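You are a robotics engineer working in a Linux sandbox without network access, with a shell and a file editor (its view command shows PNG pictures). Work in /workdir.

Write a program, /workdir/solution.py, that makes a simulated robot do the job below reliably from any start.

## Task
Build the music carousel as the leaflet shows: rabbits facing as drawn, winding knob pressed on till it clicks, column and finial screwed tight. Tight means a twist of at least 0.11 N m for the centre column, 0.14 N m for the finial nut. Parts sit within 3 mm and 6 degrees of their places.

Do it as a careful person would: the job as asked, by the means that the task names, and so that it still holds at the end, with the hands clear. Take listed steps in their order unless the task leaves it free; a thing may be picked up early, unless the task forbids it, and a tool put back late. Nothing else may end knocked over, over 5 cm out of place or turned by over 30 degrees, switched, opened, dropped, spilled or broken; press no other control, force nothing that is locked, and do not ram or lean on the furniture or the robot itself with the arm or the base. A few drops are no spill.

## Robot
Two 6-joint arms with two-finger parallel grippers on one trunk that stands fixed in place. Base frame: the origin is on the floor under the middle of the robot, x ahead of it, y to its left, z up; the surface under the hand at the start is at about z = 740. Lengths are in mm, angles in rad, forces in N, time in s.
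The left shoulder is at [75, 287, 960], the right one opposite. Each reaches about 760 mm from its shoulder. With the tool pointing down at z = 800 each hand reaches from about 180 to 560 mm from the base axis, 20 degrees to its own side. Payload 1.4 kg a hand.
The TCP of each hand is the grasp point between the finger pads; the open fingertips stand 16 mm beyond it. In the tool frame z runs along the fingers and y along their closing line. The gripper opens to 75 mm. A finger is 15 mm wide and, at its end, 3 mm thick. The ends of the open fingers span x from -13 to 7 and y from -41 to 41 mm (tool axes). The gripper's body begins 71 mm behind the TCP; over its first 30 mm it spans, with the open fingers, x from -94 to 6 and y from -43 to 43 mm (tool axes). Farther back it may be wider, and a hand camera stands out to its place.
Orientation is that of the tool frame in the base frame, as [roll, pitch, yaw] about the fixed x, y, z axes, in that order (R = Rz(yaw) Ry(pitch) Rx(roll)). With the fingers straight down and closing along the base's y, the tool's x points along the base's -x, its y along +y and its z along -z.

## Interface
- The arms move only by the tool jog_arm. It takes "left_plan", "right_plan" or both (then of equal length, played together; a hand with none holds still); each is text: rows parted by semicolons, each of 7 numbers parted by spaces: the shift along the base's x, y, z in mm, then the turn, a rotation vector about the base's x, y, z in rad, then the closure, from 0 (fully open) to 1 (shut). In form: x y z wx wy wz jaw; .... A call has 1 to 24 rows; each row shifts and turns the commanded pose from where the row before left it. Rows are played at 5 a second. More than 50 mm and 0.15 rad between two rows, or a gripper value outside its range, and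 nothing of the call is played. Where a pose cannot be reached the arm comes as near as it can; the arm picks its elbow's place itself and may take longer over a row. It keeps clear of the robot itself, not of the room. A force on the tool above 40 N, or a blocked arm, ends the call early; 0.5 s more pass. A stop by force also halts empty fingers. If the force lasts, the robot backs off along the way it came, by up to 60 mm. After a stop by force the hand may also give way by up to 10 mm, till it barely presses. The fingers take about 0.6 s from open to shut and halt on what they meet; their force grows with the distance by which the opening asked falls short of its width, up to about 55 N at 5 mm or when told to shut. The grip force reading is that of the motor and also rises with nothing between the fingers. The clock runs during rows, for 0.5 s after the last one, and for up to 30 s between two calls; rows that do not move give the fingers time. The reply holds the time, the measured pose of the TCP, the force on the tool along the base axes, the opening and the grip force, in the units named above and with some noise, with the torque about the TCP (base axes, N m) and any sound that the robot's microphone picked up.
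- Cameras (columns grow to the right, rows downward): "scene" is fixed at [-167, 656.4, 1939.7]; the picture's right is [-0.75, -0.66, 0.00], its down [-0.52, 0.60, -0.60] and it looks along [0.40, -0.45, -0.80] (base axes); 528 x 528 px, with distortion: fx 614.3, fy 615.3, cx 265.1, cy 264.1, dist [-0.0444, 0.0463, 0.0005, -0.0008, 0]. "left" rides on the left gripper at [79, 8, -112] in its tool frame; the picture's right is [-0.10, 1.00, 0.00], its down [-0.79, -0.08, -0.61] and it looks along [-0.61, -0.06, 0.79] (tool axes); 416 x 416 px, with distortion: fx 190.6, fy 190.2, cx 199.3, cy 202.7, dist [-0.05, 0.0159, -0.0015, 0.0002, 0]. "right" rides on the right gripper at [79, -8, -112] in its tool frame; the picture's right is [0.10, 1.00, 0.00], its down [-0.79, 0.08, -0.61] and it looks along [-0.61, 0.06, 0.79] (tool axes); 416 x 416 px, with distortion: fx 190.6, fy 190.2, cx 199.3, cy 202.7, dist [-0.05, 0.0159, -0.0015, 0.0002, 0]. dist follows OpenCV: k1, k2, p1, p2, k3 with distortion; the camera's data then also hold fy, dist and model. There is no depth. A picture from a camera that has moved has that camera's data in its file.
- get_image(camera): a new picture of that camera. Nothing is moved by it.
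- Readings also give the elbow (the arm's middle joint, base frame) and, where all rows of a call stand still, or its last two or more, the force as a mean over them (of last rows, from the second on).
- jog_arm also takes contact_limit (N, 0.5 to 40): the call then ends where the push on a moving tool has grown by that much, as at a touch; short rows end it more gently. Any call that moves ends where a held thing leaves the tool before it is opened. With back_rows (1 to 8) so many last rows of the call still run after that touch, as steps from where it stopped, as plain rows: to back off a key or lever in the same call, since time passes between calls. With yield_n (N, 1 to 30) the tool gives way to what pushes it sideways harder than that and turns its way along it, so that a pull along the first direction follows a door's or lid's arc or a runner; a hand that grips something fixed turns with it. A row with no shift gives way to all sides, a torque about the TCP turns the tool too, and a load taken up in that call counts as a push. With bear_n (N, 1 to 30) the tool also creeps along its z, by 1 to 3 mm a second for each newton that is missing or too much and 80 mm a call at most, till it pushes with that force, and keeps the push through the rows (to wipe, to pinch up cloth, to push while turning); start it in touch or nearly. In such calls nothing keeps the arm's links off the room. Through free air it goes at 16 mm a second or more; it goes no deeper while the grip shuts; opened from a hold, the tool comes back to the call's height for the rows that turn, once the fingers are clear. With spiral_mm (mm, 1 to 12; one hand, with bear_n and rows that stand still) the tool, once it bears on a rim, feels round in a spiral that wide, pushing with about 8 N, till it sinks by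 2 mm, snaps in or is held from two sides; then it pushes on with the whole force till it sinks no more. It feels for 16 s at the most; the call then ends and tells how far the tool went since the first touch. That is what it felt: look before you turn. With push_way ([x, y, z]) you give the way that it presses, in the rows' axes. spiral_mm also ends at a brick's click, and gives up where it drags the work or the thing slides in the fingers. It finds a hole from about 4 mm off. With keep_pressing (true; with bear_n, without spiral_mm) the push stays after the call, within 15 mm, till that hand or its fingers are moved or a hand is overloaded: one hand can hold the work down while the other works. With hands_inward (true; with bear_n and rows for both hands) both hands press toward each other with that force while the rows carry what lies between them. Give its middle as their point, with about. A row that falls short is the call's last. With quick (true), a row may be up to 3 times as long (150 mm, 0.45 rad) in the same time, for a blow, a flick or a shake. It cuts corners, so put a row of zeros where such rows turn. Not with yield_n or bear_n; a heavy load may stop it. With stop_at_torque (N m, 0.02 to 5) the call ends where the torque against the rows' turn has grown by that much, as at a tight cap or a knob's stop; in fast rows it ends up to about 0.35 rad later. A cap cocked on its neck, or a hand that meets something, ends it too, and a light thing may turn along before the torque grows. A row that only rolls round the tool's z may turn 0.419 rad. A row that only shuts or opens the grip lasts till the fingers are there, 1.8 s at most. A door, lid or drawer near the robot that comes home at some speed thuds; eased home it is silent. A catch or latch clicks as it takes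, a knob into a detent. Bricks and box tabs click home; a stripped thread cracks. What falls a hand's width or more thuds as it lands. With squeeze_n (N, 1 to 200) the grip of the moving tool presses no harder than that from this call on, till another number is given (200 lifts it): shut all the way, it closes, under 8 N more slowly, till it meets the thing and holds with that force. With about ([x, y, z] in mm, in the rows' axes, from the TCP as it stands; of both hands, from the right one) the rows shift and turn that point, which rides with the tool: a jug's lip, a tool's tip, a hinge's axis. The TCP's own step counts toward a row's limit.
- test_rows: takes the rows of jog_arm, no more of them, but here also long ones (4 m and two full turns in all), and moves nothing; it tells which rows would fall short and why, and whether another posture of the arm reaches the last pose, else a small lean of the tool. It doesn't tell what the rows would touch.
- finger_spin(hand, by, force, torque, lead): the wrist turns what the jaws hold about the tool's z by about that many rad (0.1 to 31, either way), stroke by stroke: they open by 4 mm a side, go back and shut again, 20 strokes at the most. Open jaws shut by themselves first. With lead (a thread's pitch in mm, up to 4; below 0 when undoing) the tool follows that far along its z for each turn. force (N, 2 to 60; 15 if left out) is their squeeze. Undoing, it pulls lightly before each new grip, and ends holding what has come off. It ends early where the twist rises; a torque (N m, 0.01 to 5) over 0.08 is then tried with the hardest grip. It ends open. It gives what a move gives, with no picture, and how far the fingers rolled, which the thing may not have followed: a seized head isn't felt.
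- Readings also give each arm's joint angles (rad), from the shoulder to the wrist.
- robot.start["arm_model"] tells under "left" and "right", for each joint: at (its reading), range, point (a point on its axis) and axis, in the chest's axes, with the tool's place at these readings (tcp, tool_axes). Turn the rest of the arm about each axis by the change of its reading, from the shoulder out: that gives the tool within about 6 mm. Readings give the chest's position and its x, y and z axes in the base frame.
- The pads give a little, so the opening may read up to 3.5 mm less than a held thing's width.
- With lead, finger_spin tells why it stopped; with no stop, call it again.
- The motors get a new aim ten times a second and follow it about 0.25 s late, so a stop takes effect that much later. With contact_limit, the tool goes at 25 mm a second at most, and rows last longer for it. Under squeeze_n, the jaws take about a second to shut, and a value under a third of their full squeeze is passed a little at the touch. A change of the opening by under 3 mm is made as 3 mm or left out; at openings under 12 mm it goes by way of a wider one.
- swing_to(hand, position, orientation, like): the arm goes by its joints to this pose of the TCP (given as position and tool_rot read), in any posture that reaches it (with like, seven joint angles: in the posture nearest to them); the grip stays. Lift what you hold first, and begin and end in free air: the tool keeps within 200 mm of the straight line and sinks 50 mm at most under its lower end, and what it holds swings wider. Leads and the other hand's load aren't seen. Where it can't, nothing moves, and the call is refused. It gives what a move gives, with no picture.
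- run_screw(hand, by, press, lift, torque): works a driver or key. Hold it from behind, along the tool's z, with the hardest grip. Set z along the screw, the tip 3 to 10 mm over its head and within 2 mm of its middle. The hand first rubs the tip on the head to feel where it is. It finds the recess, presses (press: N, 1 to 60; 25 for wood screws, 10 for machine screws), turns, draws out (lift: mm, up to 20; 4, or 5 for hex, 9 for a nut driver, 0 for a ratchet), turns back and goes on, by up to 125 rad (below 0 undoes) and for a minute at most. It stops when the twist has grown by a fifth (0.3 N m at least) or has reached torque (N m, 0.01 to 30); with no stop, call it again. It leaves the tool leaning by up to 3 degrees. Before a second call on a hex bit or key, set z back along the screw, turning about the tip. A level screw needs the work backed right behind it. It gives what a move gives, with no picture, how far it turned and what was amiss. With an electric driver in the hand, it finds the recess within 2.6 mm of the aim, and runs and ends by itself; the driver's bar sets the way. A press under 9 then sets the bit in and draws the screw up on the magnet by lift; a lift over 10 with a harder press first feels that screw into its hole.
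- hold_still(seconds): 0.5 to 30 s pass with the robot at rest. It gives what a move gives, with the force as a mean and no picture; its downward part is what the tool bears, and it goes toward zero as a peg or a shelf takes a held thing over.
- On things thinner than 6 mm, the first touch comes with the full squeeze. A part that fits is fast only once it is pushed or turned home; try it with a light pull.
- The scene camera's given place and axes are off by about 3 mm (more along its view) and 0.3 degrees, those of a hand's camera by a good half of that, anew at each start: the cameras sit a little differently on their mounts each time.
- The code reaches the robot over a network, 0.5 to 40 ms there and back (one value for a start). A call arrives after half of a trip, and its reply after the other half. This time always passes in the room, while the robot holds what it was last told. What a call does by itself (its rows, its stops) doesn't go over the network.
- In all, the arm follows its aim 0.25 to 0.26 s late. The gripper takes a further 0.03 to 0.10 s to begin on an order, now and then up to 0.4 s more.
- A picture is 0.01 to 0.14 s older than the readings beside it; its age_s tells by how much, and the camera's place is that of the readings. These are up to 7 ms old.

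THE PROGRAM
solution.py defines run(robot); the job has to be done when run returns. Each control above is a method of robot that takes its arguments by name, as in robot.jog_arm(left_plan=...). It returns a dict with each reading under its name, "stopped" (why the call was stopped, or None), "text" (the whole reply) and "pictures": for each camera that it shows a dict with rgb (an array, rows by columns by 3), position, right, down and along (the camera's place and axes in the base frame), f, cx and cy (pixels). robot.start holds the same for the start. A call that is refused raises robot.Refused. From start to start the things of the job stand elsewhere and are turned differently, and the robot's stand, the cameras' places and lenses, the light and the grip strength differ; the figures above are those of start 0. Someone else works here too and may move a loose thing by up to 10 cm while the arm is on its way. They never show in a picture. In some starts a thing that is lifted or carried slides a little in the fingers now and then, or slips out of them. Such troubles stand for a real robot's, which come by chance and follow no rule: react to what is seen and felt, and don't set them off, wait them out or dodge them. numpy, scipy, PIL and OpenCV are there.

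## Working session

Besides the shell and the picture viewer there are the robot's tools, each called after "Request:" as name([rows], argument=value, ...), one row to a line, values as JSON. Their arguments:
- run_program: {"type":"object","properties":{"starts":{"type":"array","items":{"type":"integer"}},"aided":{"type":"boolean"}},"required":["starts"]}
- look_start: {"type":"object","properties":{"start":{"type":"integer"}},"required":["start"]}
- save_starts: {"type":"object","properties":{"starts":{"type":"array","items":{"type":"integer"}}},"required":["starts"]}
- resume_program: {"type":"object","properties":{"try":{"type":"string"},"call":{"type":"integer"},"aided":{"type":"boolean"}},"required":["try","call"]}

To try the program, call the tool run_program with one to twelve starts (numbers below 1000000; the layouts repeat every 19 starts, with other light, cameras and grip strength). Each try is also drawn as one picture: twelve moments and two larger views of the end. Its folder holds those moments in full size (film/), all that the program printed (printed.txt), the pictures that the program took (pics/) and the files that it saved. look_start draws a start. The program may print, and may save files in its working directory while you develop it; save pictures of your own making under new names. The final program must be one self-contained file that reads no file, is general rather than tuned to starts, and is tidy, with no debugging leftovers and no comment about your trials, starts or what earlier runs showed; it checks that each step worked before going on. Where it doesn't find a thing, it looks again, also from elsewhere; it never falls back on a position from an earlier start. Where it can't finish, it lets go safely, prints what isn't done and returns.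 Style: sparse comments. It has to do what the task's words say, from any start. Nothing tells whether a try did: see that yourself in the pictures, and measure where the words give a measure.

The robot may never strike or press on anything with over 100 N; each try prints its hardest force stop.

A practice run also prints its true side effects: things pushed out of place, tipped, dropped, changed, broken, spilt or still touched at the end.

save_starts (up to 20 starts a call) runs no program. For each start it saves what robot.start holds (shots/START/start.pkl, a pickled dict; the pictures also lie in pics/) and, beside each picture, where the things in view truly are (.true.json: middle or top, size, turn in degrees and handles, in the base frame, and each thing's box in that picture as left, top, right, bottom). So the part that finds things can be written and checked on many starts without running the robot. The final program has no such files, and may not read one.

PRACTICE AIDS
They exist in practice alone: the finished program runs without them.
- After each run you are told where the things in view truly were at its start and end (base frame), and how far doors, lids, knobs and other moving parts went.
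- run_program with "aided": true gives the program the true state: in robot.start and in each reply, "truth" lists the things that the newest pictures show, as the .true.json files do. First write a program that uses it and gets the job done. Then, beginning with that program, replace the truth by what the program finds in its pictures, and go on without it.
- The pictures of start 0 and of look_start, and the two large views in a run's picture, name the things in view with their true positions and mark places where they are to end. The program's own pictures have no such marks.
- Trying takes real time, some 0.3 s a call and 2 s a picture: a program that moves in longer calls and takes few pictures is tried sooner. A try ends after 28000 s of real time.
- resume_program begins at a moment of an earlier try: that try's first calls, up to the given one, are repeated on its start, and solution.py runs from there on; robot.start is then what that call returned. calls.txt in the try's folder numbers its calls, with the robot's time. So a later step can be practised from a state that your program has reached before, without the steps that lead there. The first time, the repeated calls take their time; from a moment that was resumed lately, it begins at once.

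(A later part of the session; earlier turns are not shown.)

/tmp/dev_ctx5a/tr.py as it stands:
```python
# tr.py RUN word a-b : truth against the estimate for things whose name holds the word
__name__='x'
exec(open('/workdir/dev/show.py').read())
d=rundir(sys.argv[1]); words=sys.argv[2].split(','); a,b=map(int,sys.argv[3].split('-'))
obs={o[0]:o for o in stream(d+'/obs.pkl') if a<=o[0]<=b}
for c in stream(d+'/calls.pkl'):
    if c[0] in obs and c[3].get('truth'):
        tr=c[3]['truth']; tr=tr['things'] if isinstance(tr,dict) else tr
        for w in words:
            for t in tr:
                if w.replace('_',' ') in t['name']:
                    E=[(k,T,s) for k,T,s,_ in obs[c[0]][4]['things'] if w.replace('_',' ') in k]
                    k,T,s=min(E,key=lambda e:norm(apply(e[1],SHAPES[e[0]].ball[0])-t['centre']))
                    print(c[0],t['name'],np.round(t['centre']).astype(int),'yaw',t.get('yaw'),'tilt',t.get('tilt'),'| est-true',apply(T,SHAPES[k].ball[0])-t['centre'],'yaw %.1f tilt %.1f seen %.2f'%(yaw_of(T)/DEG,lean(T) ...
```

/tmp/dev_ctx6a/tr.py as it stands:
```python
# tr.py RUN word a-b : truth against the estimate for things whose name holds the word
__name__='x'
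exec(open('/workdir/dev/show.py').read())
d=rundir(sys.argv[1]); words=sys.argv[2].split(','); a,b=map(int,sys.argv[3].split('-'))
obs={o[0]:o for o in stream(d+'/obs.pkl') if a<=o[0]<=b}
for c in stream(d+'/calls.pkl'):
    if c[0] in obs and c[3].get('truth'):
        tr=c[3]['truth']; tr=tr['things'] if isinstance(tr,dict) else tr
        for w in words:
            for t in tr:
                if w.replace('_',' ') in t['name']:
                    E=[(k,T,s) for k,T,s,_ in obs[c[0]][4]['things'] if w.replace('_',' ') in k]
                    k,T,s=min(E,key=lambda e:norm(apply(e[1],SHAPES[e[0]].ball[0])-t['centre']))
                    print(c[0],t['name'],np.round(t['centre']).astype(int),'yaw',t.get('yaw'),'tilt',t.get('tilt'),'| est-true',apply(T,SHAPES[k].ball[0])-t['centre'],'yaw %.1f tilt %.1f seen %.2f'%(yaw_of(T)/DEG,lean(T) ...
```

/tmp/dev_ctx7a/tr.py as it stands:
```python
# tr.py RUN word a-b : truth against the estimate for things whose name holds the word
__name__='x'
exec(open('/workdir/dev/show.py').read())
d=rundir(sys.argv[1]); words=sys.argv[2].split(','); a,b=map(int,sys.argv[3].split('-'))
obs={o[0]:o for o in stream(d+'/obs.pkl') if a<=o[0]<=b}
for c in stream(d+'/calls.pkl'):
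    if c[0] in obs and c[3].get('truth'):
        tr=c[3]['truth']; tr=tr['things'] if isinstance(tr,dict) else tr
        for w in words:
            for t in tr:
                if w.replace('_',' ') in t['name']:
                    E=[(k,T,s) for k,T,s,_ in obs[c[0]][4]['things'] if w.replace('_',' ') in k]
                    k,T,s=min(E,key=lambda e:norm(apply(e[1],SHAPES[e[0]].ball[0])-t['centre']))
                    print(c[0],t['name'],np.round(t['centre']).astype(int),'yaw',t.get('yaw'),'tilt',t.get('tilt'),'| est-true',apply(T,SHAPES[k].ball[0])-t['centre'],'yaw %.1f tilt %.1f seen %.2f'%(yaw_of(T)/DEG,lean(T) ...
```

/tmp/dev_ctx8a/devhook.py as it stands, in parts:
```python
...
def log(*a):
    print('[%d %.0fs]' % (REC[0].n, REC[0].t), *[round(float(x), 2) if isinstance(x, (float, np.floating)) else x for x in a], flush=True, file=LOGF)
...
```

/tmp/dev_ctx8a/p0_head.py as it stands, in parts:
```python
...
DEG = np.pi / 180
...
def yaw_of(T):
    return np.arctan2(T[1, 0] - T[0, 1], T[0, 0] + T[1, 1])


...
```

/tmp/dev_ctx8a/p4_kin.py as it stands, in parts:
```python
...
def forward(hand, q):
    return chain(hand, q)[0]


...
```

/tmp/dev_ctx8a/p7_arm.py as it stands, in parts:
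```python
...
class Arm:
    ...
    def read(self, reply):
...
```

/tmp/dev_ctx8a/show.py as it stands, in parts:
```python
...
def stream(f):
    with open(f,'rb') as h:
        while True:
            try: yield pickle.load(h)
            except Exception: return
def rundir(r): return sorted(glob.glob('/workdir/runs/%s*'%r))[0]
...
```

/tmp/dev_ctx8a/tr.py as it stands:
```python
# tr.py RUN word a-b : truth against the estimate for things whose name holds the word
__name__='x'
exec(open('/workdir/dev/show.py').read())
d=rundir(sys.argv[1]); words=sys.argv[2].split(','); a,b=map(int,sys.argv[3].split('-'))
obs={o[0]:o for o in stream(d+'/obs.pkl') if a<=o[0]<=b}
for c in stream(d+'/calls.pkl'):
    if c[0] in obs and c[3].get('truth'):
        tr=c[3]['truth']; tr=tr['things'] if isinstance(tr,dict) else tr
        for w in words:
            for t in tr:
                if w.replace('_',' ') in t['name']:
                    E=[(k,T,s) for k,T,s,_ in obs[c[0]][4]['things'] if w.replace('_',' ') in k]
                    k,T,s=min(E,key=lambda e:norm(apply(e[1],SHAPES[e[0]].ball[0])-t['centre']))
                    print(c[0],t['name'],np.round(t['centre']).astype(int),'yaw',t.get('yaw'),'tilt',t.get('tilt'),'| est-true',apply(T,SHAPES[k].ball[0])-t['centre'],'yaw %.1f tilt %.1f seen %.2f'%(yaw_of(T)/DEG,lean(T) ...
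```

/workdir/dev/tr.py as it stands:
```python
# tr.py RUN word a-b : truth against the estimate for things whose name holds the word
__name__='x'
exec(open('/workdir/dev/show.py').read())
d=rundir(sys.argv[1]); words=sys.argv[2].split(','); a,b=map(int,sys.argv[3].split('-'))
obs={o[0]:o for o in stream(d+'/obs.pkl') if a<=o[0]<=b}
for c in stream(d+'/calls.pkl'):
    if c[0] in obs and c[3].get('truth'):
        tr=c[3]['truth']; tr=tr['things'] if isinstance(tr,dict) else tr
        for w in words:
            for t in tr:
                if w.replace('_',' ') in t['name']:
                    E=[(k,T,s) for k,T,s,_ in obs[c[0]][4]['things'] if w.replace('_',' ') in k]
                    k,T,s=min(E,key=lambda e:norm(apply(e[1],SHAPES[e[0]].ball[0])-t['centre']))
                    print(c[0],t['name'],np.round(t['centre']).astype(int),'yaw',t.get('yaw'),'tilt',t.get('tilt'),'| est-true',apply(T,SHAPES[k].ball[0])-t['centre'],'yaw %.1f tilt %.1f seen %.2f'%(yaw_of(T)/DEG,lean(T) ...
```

View /workdir/v/a.png

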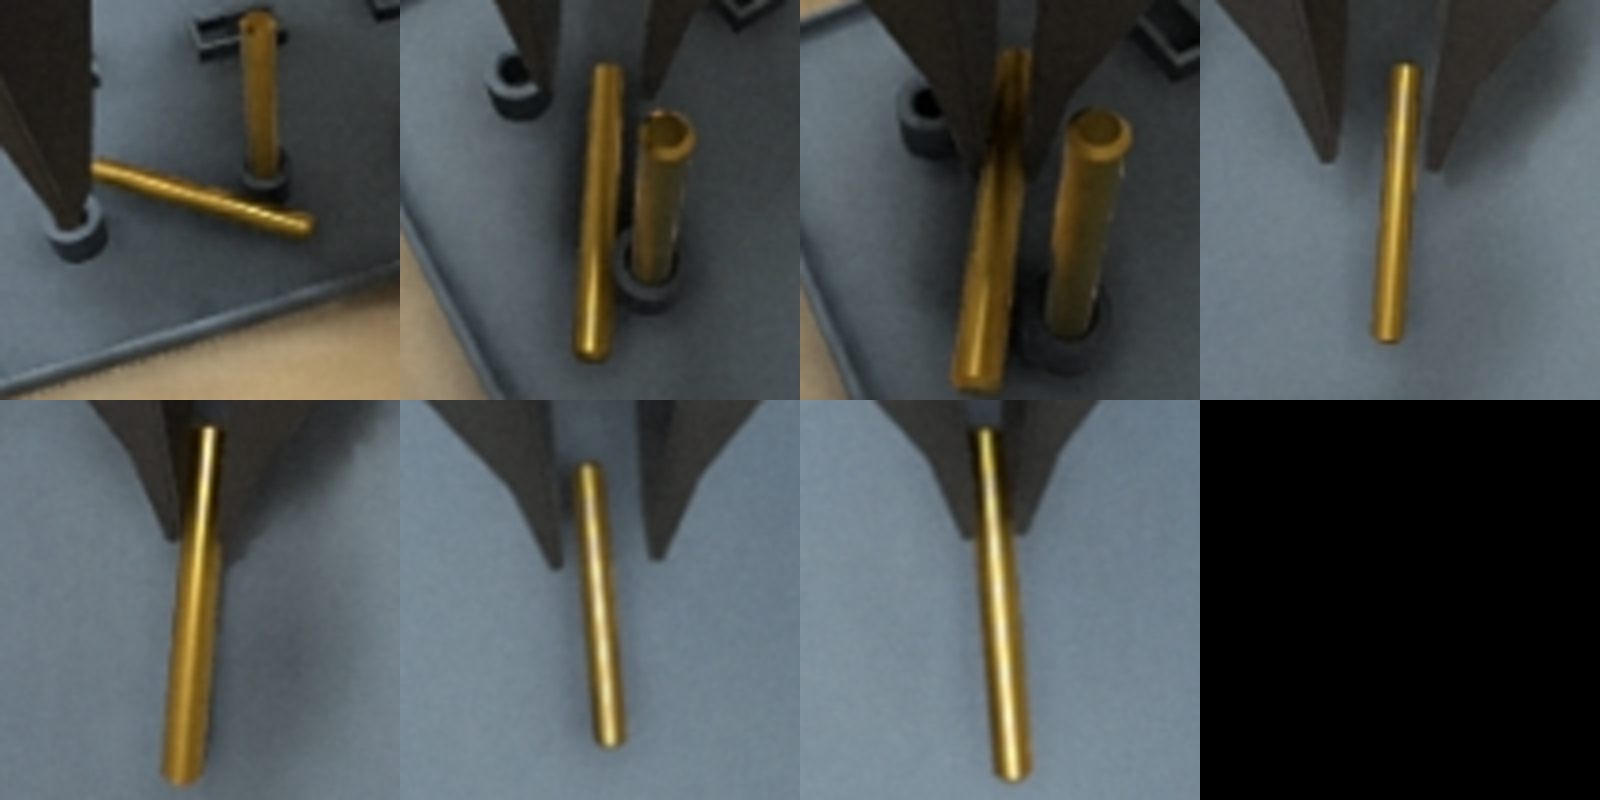

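```bash
cd /workdir && dev/L 029_start45 -v align | awk '/\[1165 /,/\[1300 /' | cut -c1-130 | head -42; python dev/tr.py 029_start45 finial,canopy 1178-1225 | cut -c1-140
```

```text
[1165 1797s] >> jog_arm stopped in row 4 (right hand): the held thing left the tool; the commanded pose is now the measured one ['
[1165 1797s] TROUBLE the finial has slipped out
[1169 1804s] check case 263.51 232.03
[1169 1804s] check base tray 360.75 346.7
[1169 1804s] check top tray 396.26 348.5
[1171 1807s] guesses [(array([ 505., -428.,  745.]), 0), (array([ 505., -429.,  745.]), 3)]
[1173 1811s] sighted finial [ 504.33 -427.85  744.45] 0.51 0.93 49.08 0.99
[1175 1816s] sighted finial [ 504.04 -427.83  745.29] 0.92 0.98 49.06 0.97
[1175 1816s] way finial 6.92 right [ 7.9 -0.3  1.   1.2  0.8 -0.  -0. ] [6.9 0.7 0.6 1.2 1.2 0.  0.2]
[1177 1820s] seen finial 0.86 48.54 0.85
[1182 1825s] grip 21.2 20.6 [-1.54  0.14 -2.31  0.06  0.39  0.89] 0.89
[1184 1827s] held 0.79 45.41 [-1.51  0.08 -2.49  0.11  0.5  -0.17] 21.2
[1187 1834s] held 0.82 41.23 [-1.62  0.06 -2.69  0.12  0.29 -0.14] 21.2
[1195 1844s] entered [-0.39  0.17  2.35] level 3
[1196 1848s] jiggled [-0.15 -0.07  2.35]
[1197 1848s] down [-0.29  0.57  2.55] 0.65 (array([-0.01,  0.31,  0.  ]), 0.58)
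[1204 1856s] entered [-0.14  0.48  2.42] level 3
[1205 1860s] jiggled [-0.46  0.55  2.19]
[1206 1860s] down [-0.14  0.77  2.64] 0.6 (array([ 0.03,  0.31, -0.01]), 0.57)
[1219 1874s] entered [0.7  0.55 2.4 ] level 3
[1220 1878s] jiggled [-0.25  0.92  2.15]
[1221 1878s] down [-0.06  0.36  2.32] 0.67 (array([0.1 , 0.33, 0.  ]), 0.56)
[1234 1892s] entered [-0.85 -0.13  2.12] level 3
[1235 1896s] jiggled [-0.26  0.24  2.18]
[1236 1896s] down [-0.35  0.41  2.26] 0.59 (array([ 0.17,  0.35, -0.  ]), 0.57)
[1244 1907s] entered [-0.43  1.27  3.01] level 3
[1245 1910s] jiggled [0.05 0.89 2.7 ]
[1246 1910s] down [0.09 0.93 2.74] 0.5 (array([ 0.2 ,  0.35, -0.01]), 0.57)
[1260 1931s] entered [0.54 0.75 2.64] level 3
[1261 1934s] jiggled [0.48 0.78 2.29]
[1262 1934s] down [0.17 1.03 2.61] 0.45 (array([0.23, 0.36, 0.  ]), 0.59)
[1274 1953s] entered [0.64 1.28 2.64] level 3
[1275 1957s] jiggled [1.08 0.75 2.45]
[1276 1957s] down [0.61 0.78 2.59] 0.45 (array([0.24, 0.36, 0.03]), 0.58)
[1286 1972s] entered [-2.17 -1.05  4.36] level 3
[1287 1975s] jiggled [-1.72 -0.67  4.2 ]
[1288 1975s] down [-1.99 -1.28  4.38] 0.47 (array([0.25, 0.37, 0.06]), 0.58)
[1289 1977s] TROUBLE the finial doesn't go in
[1297 1991s] entered [-0.45  0.24  3.66] level 13
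[1299 1992s] down [-1.31  0.52 -0.06] 0.83 None
[1304 2002s] check case 264.89 231.09
[1304 2002s] check base tray 360.76 346.22
1180 finial nut [ 505 -431  758] yaw -87.0 tilt 0 | est-true [-1.14  3.44 -0.13] yaw -88.5 tilt 0.5 seen 0.81
1180 striped canopy [364 -16 887] yaw -75.0 tilt 0 | est-true [-4.7   2.24  1.04] yaw -74.9 tilt 0.5 seen 0.00
1182 finial nut [ 505 -430  758] yaw -87.0 tilt 0 | est-true [-1.4   3.42  0.49] yaw -89.1 tilt 0.9 seen 0.89
1182 striped canopy [364 -16 887] yaw -75.0 tilt 0 | est-true [-4.71  2.24  1.04] yaw -74.9 tilt 0.5 seen 0.00
1184 finial nut [ 503 -429  777] yaw -87.0 tilt 0 | est-true [-1.25  3.04  1.03] yaw -88.0 tilt 0.6 seen 0.79
1184 striped canopy [364 -16 887] yaw -75.0 tilt 0 | est-true [-4.71  2.24  1.04] yaw -74.9 tilt 0.5 seen 0.00
1187 finial nut [365 -20 945] yaw -44.0 tilt 1 | est-true [-4.11  1.74  1.42] yaw -45.1 tilt 0.7 seen 0.82
1187 striped canopy [364 -16 887] yaw -75.0 tilt 0 | est-true [-4.58  2.02  1.07] yaw -74.9 tilt 0.6 seen 0.67
1191 finial nut [363 -16 929] yaw -44.0 tilt 1 | est-true [-4.37  1.8   1.83] yaw -44.8 tilt 0.7 seen 0.61
1191 striped canopy [364 -16 887] yaw -75.0 tilt 0 | est-true [-4.7   2.18  1.1 ] yaw -74.9 tilt 0.6 seen 0.58
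1194 finial nut [364 -15 930] yaw -44.0 tilt 1 | est-true [-4.89  1.61  1.74] yaw -44.9 tilt 0.6 seen 0.61
1194 striped canopy [364 -16 887] yaw -75.0 tilt 0 | est-true [-4.79  2.27  1.12] yaw -75.0 tilt 0.5 seen 0.59
1197 finial nut [364 -15 925] yaw -44.0 tilt 0 | est-true [-5.11  1.52  2.5 ] yaw -44.9 tilt 1.0 seen 0.65
1197 striped canopy [363 -16 887] yaw -75.0 tilt 0 | est-true [-3.86  2.3   1.16] yaw -75.0 tilt 0.5 seen 0.58
1201 finial nut [365 -16 931] yaw -44.0 tilt 1 | est-true [-4.7   1.49  1.8 ] yaw -45.1 tilt 1.0 seen 0.62
1201 striped canopy [363 -16 887] yaw -75.0 tilt 0 | est-true [-4.    2.33  1.16] yaw -75.0 tilt 0.5 seen 0.63
1203 finial nut [365 -16 929] yaw -44.0 tilt 2 | est-true [-5.37  1.54  2.23] yaw -44.8 tilt 0.8 seen 0.70
1203 striped canopy [363 -16 887] yaw -75.0 tilt 0 | est-true [-4.02  2.32  1.17] yaw -75.0 tilt 0.5 seen 0.62
1206 finial nut [364 -15 925] yaw -44.0 tilt 0 | est-true [-5.15  1.8   2.62] yaw -44.8 tilt 1.4 seen 0.60
1206 striped canopy [364 -16 887] yaw -75.0 tilt 0 | est-true [-4.99  2.45  1.18] yaw -75.0 tilt 0.5 seen 0.57
1211 finial nut [366 -15 930] yaw -44.0 tilt 1 | est-true [-4.86  1.78  1.73] yaw -43.6 tilt 1.5 seen 0.64
1211 striped canopy [364 -16 887] yaw -75.0 tilt 0 | est-true [-4.93  2.46  1.2 ] yaw -75.0 tilt 0.5 seen 0.63
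1215 finial nut [366 -17 930] yaw -44.0 tilt 1 | est-true [-4.5   2.55  1.97] yaw -43.8 tilt 0.9 seen 0.62
1215 striped canopy [364 -16 887] yaw -75.0 tilt 0 | est-true [-4.93  2.51  1.21] yaw -75.0 tilt 0.5 seen 0.62
1218 finial nut [365 -15 929] yaw -44.0 tilt 2 | est-true [-4.79  2.06  2.38] yaw -44.0 tilt 0.6 seen 0.67
1218 striped canopy [364 -16 887] yaw -75.0 tilt 0 | est-true [-4.92  2.55  1.23] yaw -75.0 tilt 0.5 seen 0.59
1221 finial nut [364 -15 925] yaw -46.0 tilt 0 | est-true [-5.19  1.89  2.36] yaw -44.9 tilt 1.6 seen 0.67
1221 striped canopy [364 -15 887] yaw -75.0 tilt 0 | est-true [-4.99  1.96  1.25] yaw -75.0 tilt 0.5 seen 0.56
```

```bash
cd /workdir && cat > /tmp/fin.py <<'E'
__name__='x'
exec(open('/workdir/dev/show.py').read())
import re
for d in sorted(glob.glob('/workdir/runs/029*')+glob.glob('/workdir/runs/025*')):
    L=open(d+'/log.txt').read()
    for word,key in (('finial','screw_on finial'),('column','screw_on column')):
        if key not in L: continue
        seg=L.split(key)[1].split('====')[0]
        ns={int(m[0]):m[1] for m in re.findall(r'\[(\d+) \d+s\] down (\[.*?\])',seg)}
        out=[]
        for c in stream(d+'/calls.pkl'):
            if c[0] in ns and c[3].get('truth'):
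                t=[t for t in c[3]['truth'] if word in t['name']]
                if t and len(out)<3: out.append('%s z%d t%d'%(ns[c[0]],t[0]['centre'][2],t[0]['tilt']))
        print(d[-11:],word,len(ns),out)
E
python /tmp/fin.py | sort -k2,2 -s
```

```text
029_start30 column 1 []
029_start33 column 1 []
029_start35 column 1 []
029_start36 column 1 []
029_start37 column 1 []
029_start38 column 1 []
029_start42 column 1 []
029_start43 column 1 []
029_start45 column 1 []
029_start46 column 1 []
029_start53 column 1 []
029_start33 finial 1 []
029_start35 finial 1 []
029_start36 finial 1 []
029_start43 finial 1 []
029_start45 finial 19 ['[-0.29  0.57  2.55] z925 t0', '[-0.14  0.77  2.64] z925 t0', '[-0.06  0.36  2.32] z925 t0']
029_start46 finial 1 []
029_start53 finial 1 []
```

```bash
cd /workdir && for r in 33 35 36 43 46 53; do dev/L 029_start$r -v align | awk '/screw_on finial/,0' | grep "entered\|jigg\|down\|placed\|stroke 0" | cut -c1-90 | tr '\n' '|'; echo; done;  for r in 33 35 36 43 46 53; do dev/L 029_start$r -v align | awk '/screw_on column/,/step 10/' | grep "entered\|jigg\|down" | cut -c1-60 | tr '\n' '|'; echo; done; python - <<'E'
__name__='x'
exec(open('/workdir/dev/show.py').read())
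import re
for r in (33,35,36,43,46,53):
    d=rundir('029_start%d'%r); seg=open(d+'/log.txt').read().split('screw_on finial')[1]; n=int(re.findall(r'\[(\d+) \d+s\] down',seg)[0])
    print(r,[(c[0],t['centre'][2]) for c in stream(d+'/calls.pkl') if n-1<=c[0]<n+12 for t in c[3].get('truth') or [] if 'finial' in t['name']])
E
```

```text
[728 1115s] entered [0.12 0.74 1.03] level 3|[729 1119s] jiggled [-0.03  0.54  0.48]|[730 1119s] down [0.53 0.41 0.6 ] 0.63 (array([ 0.25, -0.05, -0.23]), 0.66)|[734 1124s] placed finial [-0.19  0.14  0.39 -0.63 -0.36 -0.  ] 0.72 47.47 -0.03|[742 1141s] stroke 0 20.8 [-0.44 -0.12 41.94] 0.72|
[582 867s] entered [-0.68  0.32  0.93] level 3|[583 870s] jiggled [-0.49  0.11  0.44]|[584 870s] down [-0.71  0.32  0.88] 0.79 (array([ 0.13, -0.03, -0.  ]), 0.55)|[588 875s] placed finial [-0.58  0.    0.97  0.38 -0.32 -0.  ] 0.86 59.32 -0.03|[597 891s] stroke 0 20.9 [-0.4  -0.62 42.33] 0.72|
[796 1210s] entered [-0.6  -0.45  0.09] level 3|[797 1210s] down [0.11 0.65 0.76] 0.63 (array([0.14, 0.37, 0.06]), 0.54)|[801 1215s] placed finial [-0.09  0.08  0.31 -0.24 -0.53 -0.01] 0.71 46.93 -0.01|[807 1225s] stroke 0 20.9 [-0.39 -0.08 41.81] 0.71|
[636 966s] entered [ 1.1  -0.02  0.54] level 3|[637 966s] down [ 0.53 -0.19  1.01] 0.72 (array([ 0.28,  0.18, -0.05]), 0.64)|[641 971s] placed finial [ 0.12  0.03  0.27 -0.52  0.05 -0.  ] 0.72 49.38 -0.03|[651 990s] stroke 0 21.0 [ 0.17 -0.29 41.76] 0.71|
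[628 920s] entered [-0.61  0.04  0.8 ] level 3|[629 920s] down [-0.18 -0.13  0.9 ] 0.82 (array([ 0.01, -0.  , -0.1 ]), 0.58)|[633 925s] placed finial [ 0.04  0.35  1.38  0.83 -0.06 -0.  ] 0.83 54.36 -0.03|[640 938s] stroke 0 21.1 [-0.03  0.05 42.36] 0.7|
[718 1182s] entered [0.86 0.27 0.94] level 3|[719 1185s] jiggled [0.05 0.19 0.53]|[720 1185s] down [0.5  0.51 1.04] 0.69 (array([0.15, 0.25, 0.  ]), 0.53)|[724 1190s] placed finial [-0.07  0.05  0.58 -0.14 -0.87  0.  ] 0.73 49.5 -0.05|[733 1206s] stroke 0 21.0 [-0.31 -0.43 42.39] 0.75|
[293 450s] entered [ 0.14 -0.02  0.93] level 8|[294 450s] down [-0.51 -0.43  1.1 ] 0.54 (array([-0.25,  0.2|
[223 303s] entered [-0.72 -0.42  0.58] level 8|[224 303s] down [-1.31 -0.34  0.53] 0.67 (array([-0.16,  0.1|
[251 379s] entered [-0.19 -1.1   1.25] level 8|[252 379s] down [-0.67 -0.12  1.62] 0.57 (array([-0.19,  0.1|
[287 416s] entered [ 0.12  0.64 -0.07] level 8|[288 416s] down [0.28 0.06 0.19] 0.55 (array([-0.1 ,  0.07, |
[226 310s] entered [ 1.98 -0.7  -0.78] level 8|[227 310s] down [ 1.35 -0.8  -1.21] 0.62 (array([-0.15,  0.1|
[246 373s] entered [-0.95 -0.37  0.8 ] level 8|[247 373s] down [-0.01 -0.7   0.85] 0.58 (array([ 0.1 , -0.0|
33 []
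35 []
36 []
43 []
46 []
53 []
```

```bash
cd /workdir && dev/L 029_start30 . | awk '/==== step 6/,/==== step 8/' | cut -c1-140 | head -40; python dev/tr.py 029_start30 tree,knob 160-200 | cut -c1-140 | head -40
```

```text
[166 241s] ==== step 6 mount tree real 366
[166 241s] way tree 2.09 left [14.  -0.2  1.2  0.8  0.9 -0.  -0. ] [13.8 -0.7  0.6  1.6  0.6  0.1  0.3]
[168 247s] seen tree 0.02 34.43 -0.39
[168 247s]   moved tree 0.67 30.0 38.8 [12.83 -4.78  0.   -0.    0.   -0.  ]
[173 252s] poor base tray 328.41 136.19
[173 252s]   moved base tray 136.19 255.31 370.43 [-2.6  -9.73  0.01 -0.01 -0.01 -0.93]
[173 252s] align [ -5.59 -11.14   0.32]
[177 256s] align [-1.24 -3.26 -0.86]
[181 259s] align [-0.87 -2.81  1.5 ]
[183 261s] grip 23.6 22.6 [-0.15 -1.79 -1.42 -0.11  0.17  0.36] 0.34
[185 262s]   stays tree 14.73 18.82 31.63 [-3.55  0.31  1.53 -1.59 -6.78  3.15]
[185 262s] held 0.39 37.74 [-0.89 -0.02 -1.87 -0.31  0.22  0.37] 23.6
[187 266s] held 0.41 38.36 [-1.2   0.09 -2.04 -0.49  0.21  0.53] 23.6
[191 270s] align [ 2.47 -0.09  2.11]
[195 274s] align [ 0.27 -1.14  0.14]
[197 276s] align [ 0.2  -0.31  0.07]
[198 279s] entered [-0.27  0.15  9.06] level 8
[199 283s] jiggled [ 1.09 -1.06  9.9 ]
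[200 283s] down [ 2.   -0.11 10.04] 0.53 (array([ 0.1 ,  0.05, -0.04]), 0.94)
[205 288s] align [ 3.43 -1.18  3.17]
[209 292s] align [ 1.36 -0.71  2.03]
[211 294s] align [-0.63 -0.06  0.02]
[212 297s] entered [ 3.2  -2.27  9.15] level 8
[213 301s] jiggled [ 3.53 -2.15  9.18]
[214 301s] down [ 3.8 -2.4  9.1] 0.79 (array([ 0.11,  0.05, -0.08]), 0.93)
[217 304s] align [ 0.02  0.56 -0.45]
[218 308s] entered [ 1.21 -1.8   8.04] level 8
[219 311s] jiggled [ 1.57 -1.55  8.39]
[220 311s] down [ 2.04 -1.14  8.37] 0.67 (array([ 0.11,  0.04, -0.1 ]), 0.9)
[225 316s] align [0.91 0.29 0.43]
[227 318s] align [0.71 0.2  0.58]
[228 321s] entered [-1.6   1.33 -0.17] level 8
[229 321s] down [-1.02  1.41 -0.16] 0.69 (array([0.1 , 0.03, 0.07]), 0.87)
[233 326s] placed tree [-0.06  0.18 -0.16 -0.53  0.15  0.  ] 0.91 26.89 0.76
[233 326s] ==== step 7 mount knob real 544
[233 326s] way knob 0.4 left [-0.   0.4  0.9  1.4  0.8  0.   0. ] [ 0.1 -0.8  0.6  1.7  0.8  0.   0.1]
[235 333s] seen knob 0.89 58.57 0.9
[239 337s] align [-1.18 -0.29  0.74]
[241 339s] grip 22.0 22.2 [ 0.13 -0.43 -0.7   0.09 -0.03 -0.03] 0.94
[243 340s] held 0.82 45.03 [ 0.53 -0.08 -0.54 -0.06 -0.09  0.05] 22.0
160 little tree [336  61 822] yaw -113.0 tilt 1 | est-true [12.11 -1.14  1.58] yaw -112.8 tilt 0.4 seen 0.51
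160 little tree [571 201 769] yaw -99.0 tilt 0 | est-true [13.84 -2.69  0.59] yaw -99.1 tilt 0.0 seen 0.82
162 little tree [335  61 814] yaw -113.0 tilt 1 | est-true [11.93 -0.27  0.78] yaw -112.8 tilt 0.3 seen 0.48
162 little tree [571 201 769] yaw -99.0 tilt 0 | est-true [13.85 -2.69  0.58] yaw -99.1 tilt 0.0 seen 0.85
166 little tree [335  62 814] yaw -113.0 tilt 0 | est-true [13.4 -2.  -1.2] yaw -112.9 tilt 0.5 seen 0.55
166 little tree [571 201 769] yaw -99.0 tilt 0 | est-true [13.86 -2.73  0.58] yaw -99.1 tilt 0.0 seen 0.86
168 little tree [335  62 814] yaw -113.0 tilt 0 | est-true [13.4  -2.   -1.21] yaw -112.9 tilt 0.5 seen 0.00
168 little tree [569 203 770] yaw -99.0 tilt 5 | est-true [  9.09 -16.63  -0.42] yaw -99.1 tilt 0.0 seen 0.77
173 little tree [335  62 814] yaw -113.0 tilt 0 | est-true [13.39 -1.98 -1.22] yaw -112.9 tilt 0.5 seen 0.00
173 little tree [568 204 770] yaw -99.0 tilt 11 | est-true [  5.31 -28.36  -0.39] yaw -100.1 tilt 0.0 seen 0.04
177 little tree [335  62 814] yaw -113.0 tilt 0 | est-true [13.36 -1.96 -1.21] yaw -112.9 tilt 0.5 seen 0.00
177 little tree [568 198 769] yaw -100.0 tilt 13 | est-true [  5.33 -22.24   0.62] yaw -100.0 tilt 0.0 seen 0.02
181 little tree [335  62 814] yaw -113.0 tilt 0 | est-true [13.34 -1.95 -1.21] yaw -112.9 tilt 0.5 seen 0.00
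181 little tree [568 198 770] yaw -100.0 tilt 13 | est-true [  5.21 -22.28  -0.36] yaw -100.0 tilt 0.0 seen 0.02
183 little tree [335  62 814] yaw -113.0 tilt 0 | est-true [13.36 -1.95 -1.21] yaw -112.9 tilt 0.5 seen 0.00
183 little tree [566 193 770] yaw -102.0 tilt 13 | est-true [  7.44 -15.48  -0.36] yaw -100.0 tilt 0.1 seen 0.34
185 little tree [335  62 814] yaw -113.0 tilt 0 | est-true [13.39 -1.97 -1.21] yaw -112.9 tilt 0.5 seen 0.00
185 little tree [560 176 786] yaw -103.0 tilt 10 | est-true [  8.48 -10.6    2.33] yaw -101.0 tilt 2.8 seen 0.39
187 little tree [335  62 814] yaw -113.0 tilt 0 | est-true [13.44 -1.9  -1.2 ] yaw -113.0 tilt 0.3 seen 0.82
187 little tree [371  39 845] yaw -145.0 tilt 12 | est-true [13.16 -1.14  0.44] yaw -143.2 tilt 1.6 seen 0.41
191 little tree [335  62 813] yaw -113.0 tilt 0 | est-true [13.51 -1.88 -0.23] yaw -113.0 tilt 0.4 seen 0.72
191 little tree [372  44 822] yaw -145.0 tilt 12 | est-true [13.39 -1.18  0.35] yaw -143.1 tilt 0.4 seen 0.51
195 little tree [335  62 813] yaw -113.0 tilt 0 | est-true [13.41 -2.97 -0.48] yaw -112.9 tilt 0.4 seen 0.75
195 little tree [374  45 824] yaw -145.0 tilt 13 | est-true [13.23 -2.34  0.2 ] yaw -142.9 tilt 0.5 seen 0.55
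197 little tree [335  62 813] yaw -113.0 tilt 0 | est-true [13.47 -3.01 -0.54] yaw -112.9 tilt 0.5 seen 0.71
197 little tree [374  44 824] yaw -145.0 tilt 13 | est-true [13.44 -2.04  0.25] yaw -143.0 tilt 0.2 seen 0.53
200 little tree [335  62 813] yaw -113.0 tilt 0 | est-true [13.55 -3.04 -0.56] yaw -113.0 tilt 0.5 seen 0.73
200 little tree [376  44 822] yaw -146.0 tilt 10 | est-true [13.29 -2.23  0.36] yaw -142.5 tilt 0.9 seen 0.53
```

```bash
cd /workdir && python dev/show.py 029_start30 1.3 3 0 162 166 168 173 177 183; python - <<'E'
__name__='x'
exec(open('/workdir/dev/show.py').read())
d=rundir('029_start30'); obs={o[0]:o for o in stream(d+'/obs.pkl')}
for c in stream(d+'/calls.pkl'):
    if c[0] in (140,162,166,168,173,177,181,183,187,235):
        print(c[0],[(t['name'][-6:],np.round(t['centre']).tolist(),t['yaw']) for t in c[3].get('truth') or [] if 'knob' in t['name'] or 'tray' in t['name'] or 'mat' in t['name']], [(T[:2,3].round(1),round(yaw_of(T)/DEG,1),round(s,2)) for k,T,s,_ in obs[c[0]][4]['things'] if k in('base tray','knob')] if c[0] in obs else '')
E
```

```text
[162, 166, 168, 173, 177, 183]
140 [] 
162 [] [(array([513.8, 321.3]), np.float64(-99.1), np.float64(0.91)), (array([434.4, 460.4]), np.float64(-99.1), np.float64(0.0))]
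166 [] [(array([513.8, 321.2]), np.float64(-99.1), np.float64(0.94)), (array([434.4, 460.4]), np.float64(-99.1), np.float64(0.0))]
168 [] [(array([513.8, 321.2]), np.float64(-99.1), np.float64(0.61)), (array([434.4, 460.4]), np.float64(-99.1), np.float64(0.0))]
173 [] [(array([511.2, 311.5]), np.float64(-100.1), np.float64(0.77)), (array([434. , 451.9]), np.float64(-100.1), np.float64(0.0))]
177 [] [(array([511. , 311.6]), np.float64(-100.0), np.float64(0.8)), (array([433.7, 451.8]), np.float64(-100.0), np.float64(0.0))]
181 [] [(array([510.9, 311.5]), np.float64(-100.0), np.float64(0.81)), (array([433.6, 451.8]), np.float64(-100.0), np.float64(0.0))]
183 [] [(array([511. , 311.6]), np.float64(-100.0), np.float64(0.47)), (array([433.6, 451.9]), np.float64(-100.0), np.float64(0.0))]
187 [] [(array([511. , 311.4]), np.float64(-100.0), np.float64(0.01)), (array([433.8, 451.8]), np.float64(-100.0), np.float64(0.0))]
235 [] [(array([512.4, 314. ]), np.float64(-100.3), np.float64(0.78)), (array([439. , 454.7]), np.float64(-100.3), np.float64(0.89))]
```

View /workdir/v/a.png

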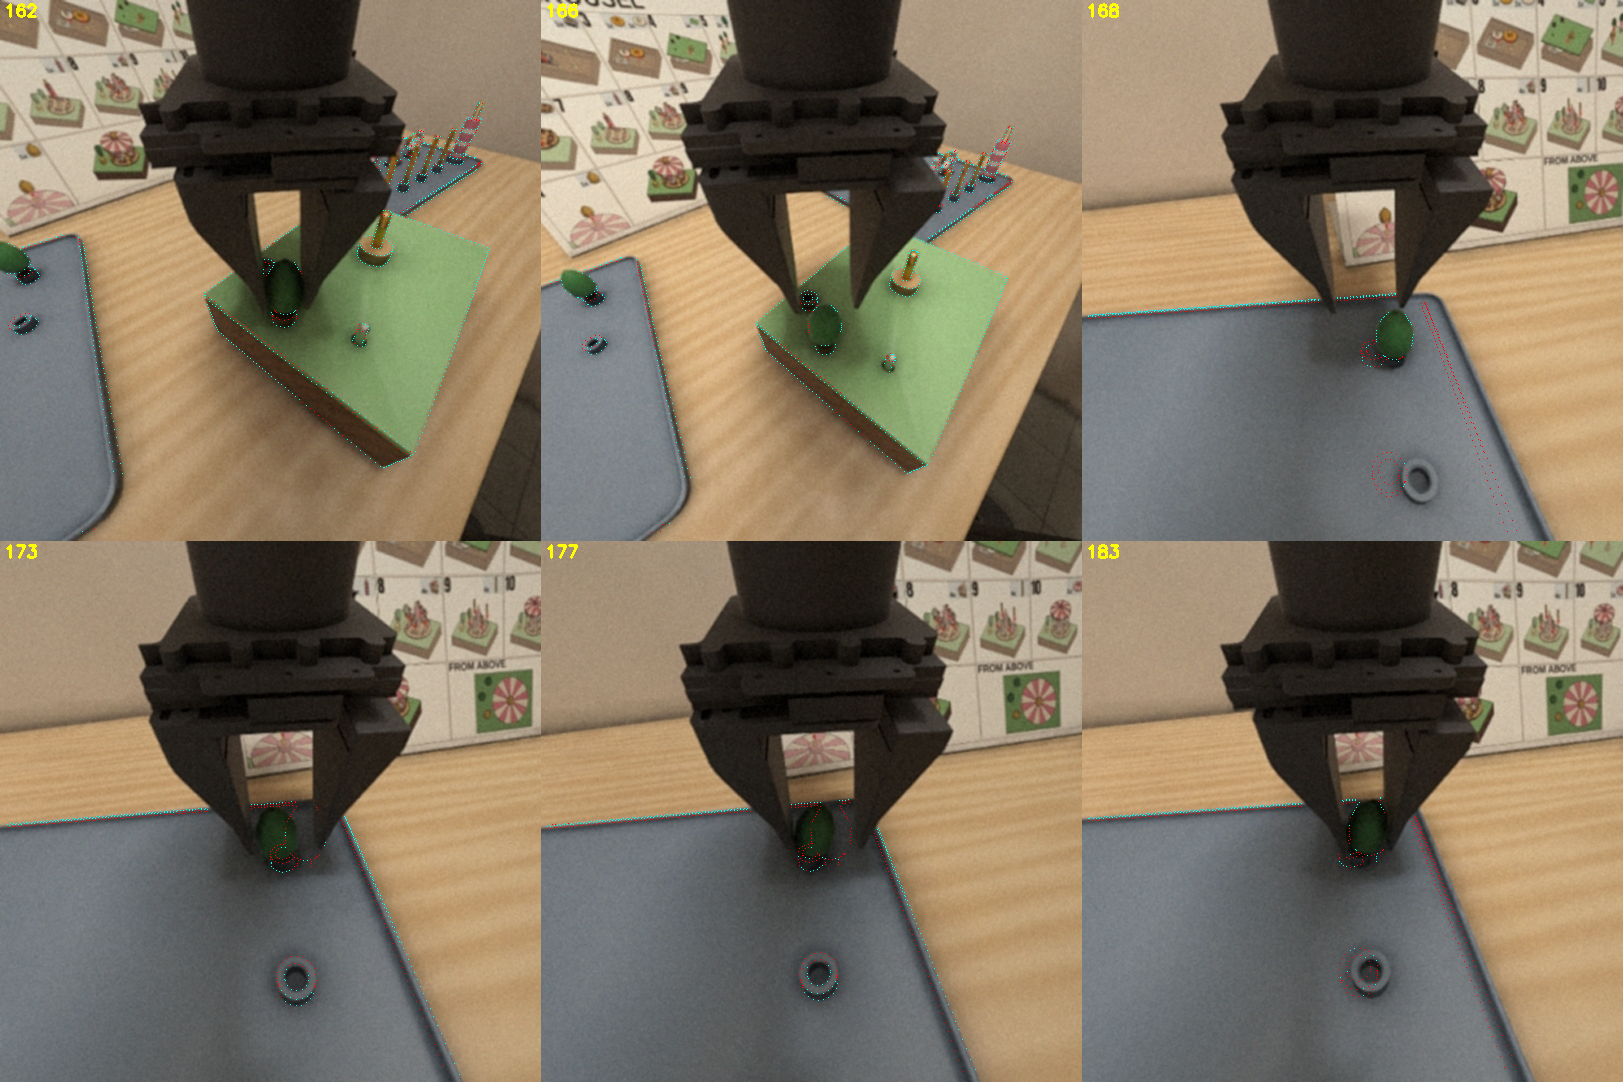

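```bash
cd /workdir && python - <<'E'
__name__='x'
exec(open('/workdir/dev/show.py').read())
d=rundir('029_start30'); obs={o[0]:o for o in stream(d+'/obs.pkl')}
for c in stream(d+'/calls.pkl'):
    if 166<=c[0]<=187:
        r=c[3]
        if c[1]=='jog_arm': print(c[0],r['time_s'],r['left_position'],r['left_contact_force'],r['left_moment'],'cmd',c[4]['left'][0][:3,3].round(),r['left_opening'])
        else: print(c[0],'  pic',[(t['name'][-5:],np.round(t['centre']).tolist(),t['tilt']) for t in r.get('truth') or [] if t['centre'][1]>150], r['pictures']['left'].get('age_s'))
E
grep -i "tray\|mat\|side eff\|pushed" runs/029_start30/*.txt | grep -v log.txt | head; ls runs/029_start30 | head -40 | tr '\n' ' '
```

```text
166   pic [(' tree', [571.0, 201.0, 769.0], 0)] 0.042
167 247.1 [565.0, 210.8, 808.2] [3.6, -1.0, 0.0] [0.05, 0.06, 0.02] cmd [564. 211. 807.] 36.9
168   pic [(' tree', [569.0, 203.0, 770.0], 5)] 0.029
169 249.1 [554.3, 193.1, 779.2] [1.3, -0.6, 0.2] [0.0, 0.03, -0.03] cmd [553. 194. 777.] 36.9
170 250.0 [553.6, 193.9, 777.7] [-1.4, 1.1, 0.0] [-0.01, -0.04, -0.02] cmd [553. 195. 774.] 36.9
171 251.0 [553.8, 195.2, 774.9] [1.9, -0.3, -0.3] [0.0, 0.01, 0.01] cmd [555. 195. 779.] 36.9
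172 251.9 [554.8, 194.6, 778.3] [0.6, 0.1, 0.7] [0.0, -0.01, 0.0] cmd [556. 194. 781.] 36.9
173   pic [(' tree', [568.0, 204.0, 770.0], 11)] 0.038
174 253.8 [551.1, 187.4, 780.9] [-1.4, 1.4, -0.9] [0.0, -0.03, -0.02] cmd [549. 183. 780.] 36.9
175 254.7 [551.0, 187.2, 779.5] [1.3, 0.7, -0.1] [0.0, -0.03, 0.01] cmd [547. 183. 775.] 36.9
176 255.7 [550.6, 186.6, 779.5] [-1.7, 3.3, 0.2] [-0.01, -0.01, 0.0] cmd [548. 183. 777.] 37.2
177   pic [(' tree', [568.0, 198.0, 769.0], 13)] 0.035
178 256.9 [550.4, 186.3, 779.0] [1.9, 1.8, 1.2] [0.08, 0.02, -0.01] cmd [549. 182. 777.] 37.2
179 257.8 [550.3, 186.6, 777.5] [2.7, 1.8, 1.2] [0.1, -0.01, 0.02] cmd [549. 182. 780.] 37.2
180 258.7 [550.2, 186.1, 777.4] [-3.0, 3.2, -0.6] [0.01, -0.07, 0.01] cmd [551. 183. 782.] 37.2
181   pic [(' tree', [568.0, 198.0, 770.0], 13)] 0.023
182 260.7 [550.2, 187.1, 777.5] [3.6, 2.1, 0.6] [0.1, -0.04, -0.03] cmd [551. 183. 782.] 23.6
183   pic [(' tree', [566.0, 193.0, 770.0], 13)] 0.035
184 262.5 [543.9, 172.1, 795.5] [1.5, -0.2, -0.4] [0.03, -0.06, 0.0] cmd [551. 186. 803.] 23.6
185   pic [(' tree', [560.0, 176.0, 786.0], 10)] 0.046
186 265.7 [371.1, 55.2, 851.0] [1.5, 0.2, -0.5] [0.01, -0.02, 0.01] cmd [369.  59. 846.] 23.6
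187   pic [] 0.034
calls.pkl calls.txt ck00_4.pkl ck01_33.pkl ck02_59.pkl ck03_85.pkl ck04_113.pkl ck05_142.pkl ck06_166.pkl ck07_233.pkl ck08_260.pkl ck09_296.pkl ck10_402.pkl ck11_432.pkl ck98_482.pkl film film.png log.txt obs.pkl pics printed.txt solution.py 
```

```bash
cd /workdir && python dev/tr.py 029_start30 knob 0-245 | cut -c1-140 | awk 'NR%4==1'; python dev/tr.py 029_start30 tree 120-160 | cut -c1-140 | awk 'NR%2==1'; python - <<'E'
__name__='x'
exec(open('/workdir/dev/show.py').read())
d=rundir('029_start30'); obs={o[0]:o for o in stream(d+'/obs.pkl')}
for n in sorted(obs):
    if 140<n<190:
        a=obs[n][4]['arms']['left']; print(n,a['q'],'est-read',(a['tool']-forward('left',a['q']))[:3,3].round(1))
E
```

```text
120 little tree [502 212 769] yaw -99.0 tilt 0 | est-true [12.19 -1.82  0.61] yaw -99.1 tilt 0.0 seen 0.93
123 little tree [502 212 769] yaw -99.0 tilt 0 | est-true [12.06 -1.76  0.61] yaw -99.1 tilt 0.0 seen 0.84
125 little tree [502 212 769] yaw -99.0 tilt 0 | est-true [11.97 -1.69  0.6 ] yaw -99.1 tilt 0.0 seen 0.88
127 little tree [502 212 769] yaw -99.0 tilt 0 | est-true [11.89 -1.63  0.61] yaw -99.1 tilt 0.0 seen 0.84
129 little tree [502 212 769] yaw -99.0 tilt 0 | est-true [12.05 -1.97  0.61] yaw -99.1 tilt 0.0 seen 0.00
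132 little tree [502 212 769] yaw -99.0 tilt 0 | est-true [12.07 -2.06  0.6 ] yaw -99.1 tilt 0.0 seen 0.00
135 little tree [502 212 769] yaw -99.0 tilt 0 | est-true [12.07 -2.11  0.6 ] yaw -99.1 tilt 0.0 seen 0.00
138 little tree [502 212 769] yaw -99.0 tilt 0 | est-true [12.07 -2.15  0.6 ] yaw -99.1 tilt 0.0 seen 0.00
142 little tree [502 212 769] yaw -99.0 tilt 0 | est-true [12.09 -2.18  0.6 ] yaw -99.1 tilt 0.0 seen 0.00
144 little tree [502 212 769] yaw -99.0 tilt 0 | est-true [12.93 -2.2   0.6 ] yaw -99.1 tilt 0.0 seen 0.81
147 little tree [502 212 769] yaw -99.0 tilt 0 | est-true [12.72 -2.07  0.6 ] yaw -99.1 tilt 0.0 seen 0.80
149 little tree [501 212 770] yaw -99.0 tilt 1 | est-true [12.6  -1.74 -0.39] yaw -99.1 tilt 0.0 seen 0.68
151 little tree [501 211 788] yaw -99.0 tilt 1 | est-true [12.68 -1.56  0.36] yaw -99.1 tilt 1.0 seen 0.63
153 little tree [331  57 842] yaw -114.0 tilt 1 | est-true [12.77  0.01  0.83] yaw -113.2 tilt 0.5 seen 0.78
157 little tree [335  61 822] yaw -113.0 tilt 1 | est-true [12.88 -0.03  1.13] yaw -112.5 tilt 0.2 seen 0.48
160 little tree [336  61 822] yaw -113.0 tilt 1 | est-true [12.11 -1.14  1.58] yaw -112.8 tilt 0.4 seen 0.51
142 [-0.87  0.68  1.44  0.9  -0.13 -0.49] est-read [  4.6 -16.    0.2]
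144 [-0.19  0.94  1.12  1.05  0.01  0.18] est-read [19.2 -3.4 -2.4]
147 [-0.21  0.99  1.16  0.97  0.01  0.17] est-read [19.2 -3.  -2.7]
149 [-0.21  0.99  1.15  0.97  0.    0.17] est-read [19.3 -2.5 -2.9]
151 [-0.21  0.98  1.11  1.04  0.    0.17] est-read [19.5 -2.5 -3.1]
153 [-0.7   0.55  1.63  0.93 -0.03 -0.08] est-read [ 10.2 -13.2  -2. ]
157 [-0.69  0.58  1.67  0.87 -0.03 -0.08] est-read [ 10.1 -13.5  -1.8]
160 [-0.68  0.59  1.66  0.88 -0.02 -0.07] est-read [  9.8 -14.   -1.8]
162 [-0.68  0.6   1.68  0.84 -0.02 -0.07] est-read [  9.7 -14.3  -1.6]
166 [-0.68  0.55  1.6   0.98 -0.02 -0.07] est-read [  9.4 -14.5  -1.8]
168 [-0.18  1.18  0.67  1.13 -0.04 -0.07] est-read [20.4 -8.8  1.9]
173 [-0.22  1.18  0.79  1.03 -0.05 -0.09] est-read [20.5 -7.4 -0.1]
177 [-0.24  1.16  0.82  1.01 -0.05 -0.1 ] est-read [20.4 -7.2 -0.2]
181 [-0.23  1.16  0.83  1.   -0.04 -0.09] est-read [20.3 -7.  -0.6]
183 [-0.23  1.15  0.84  1.   -0.03 -0.1 ] est-read [20.1 -7.3 -0.9]
185 [-0.24  1.14  0.79  1.07  0.01 -0.1 ] est-read [20.8 -5.6 -0.7]
187 [-0.66  0.59  1.55  0.86  0.07  0.2 ] est-read [ 11.4 -13.1   0.2]
```

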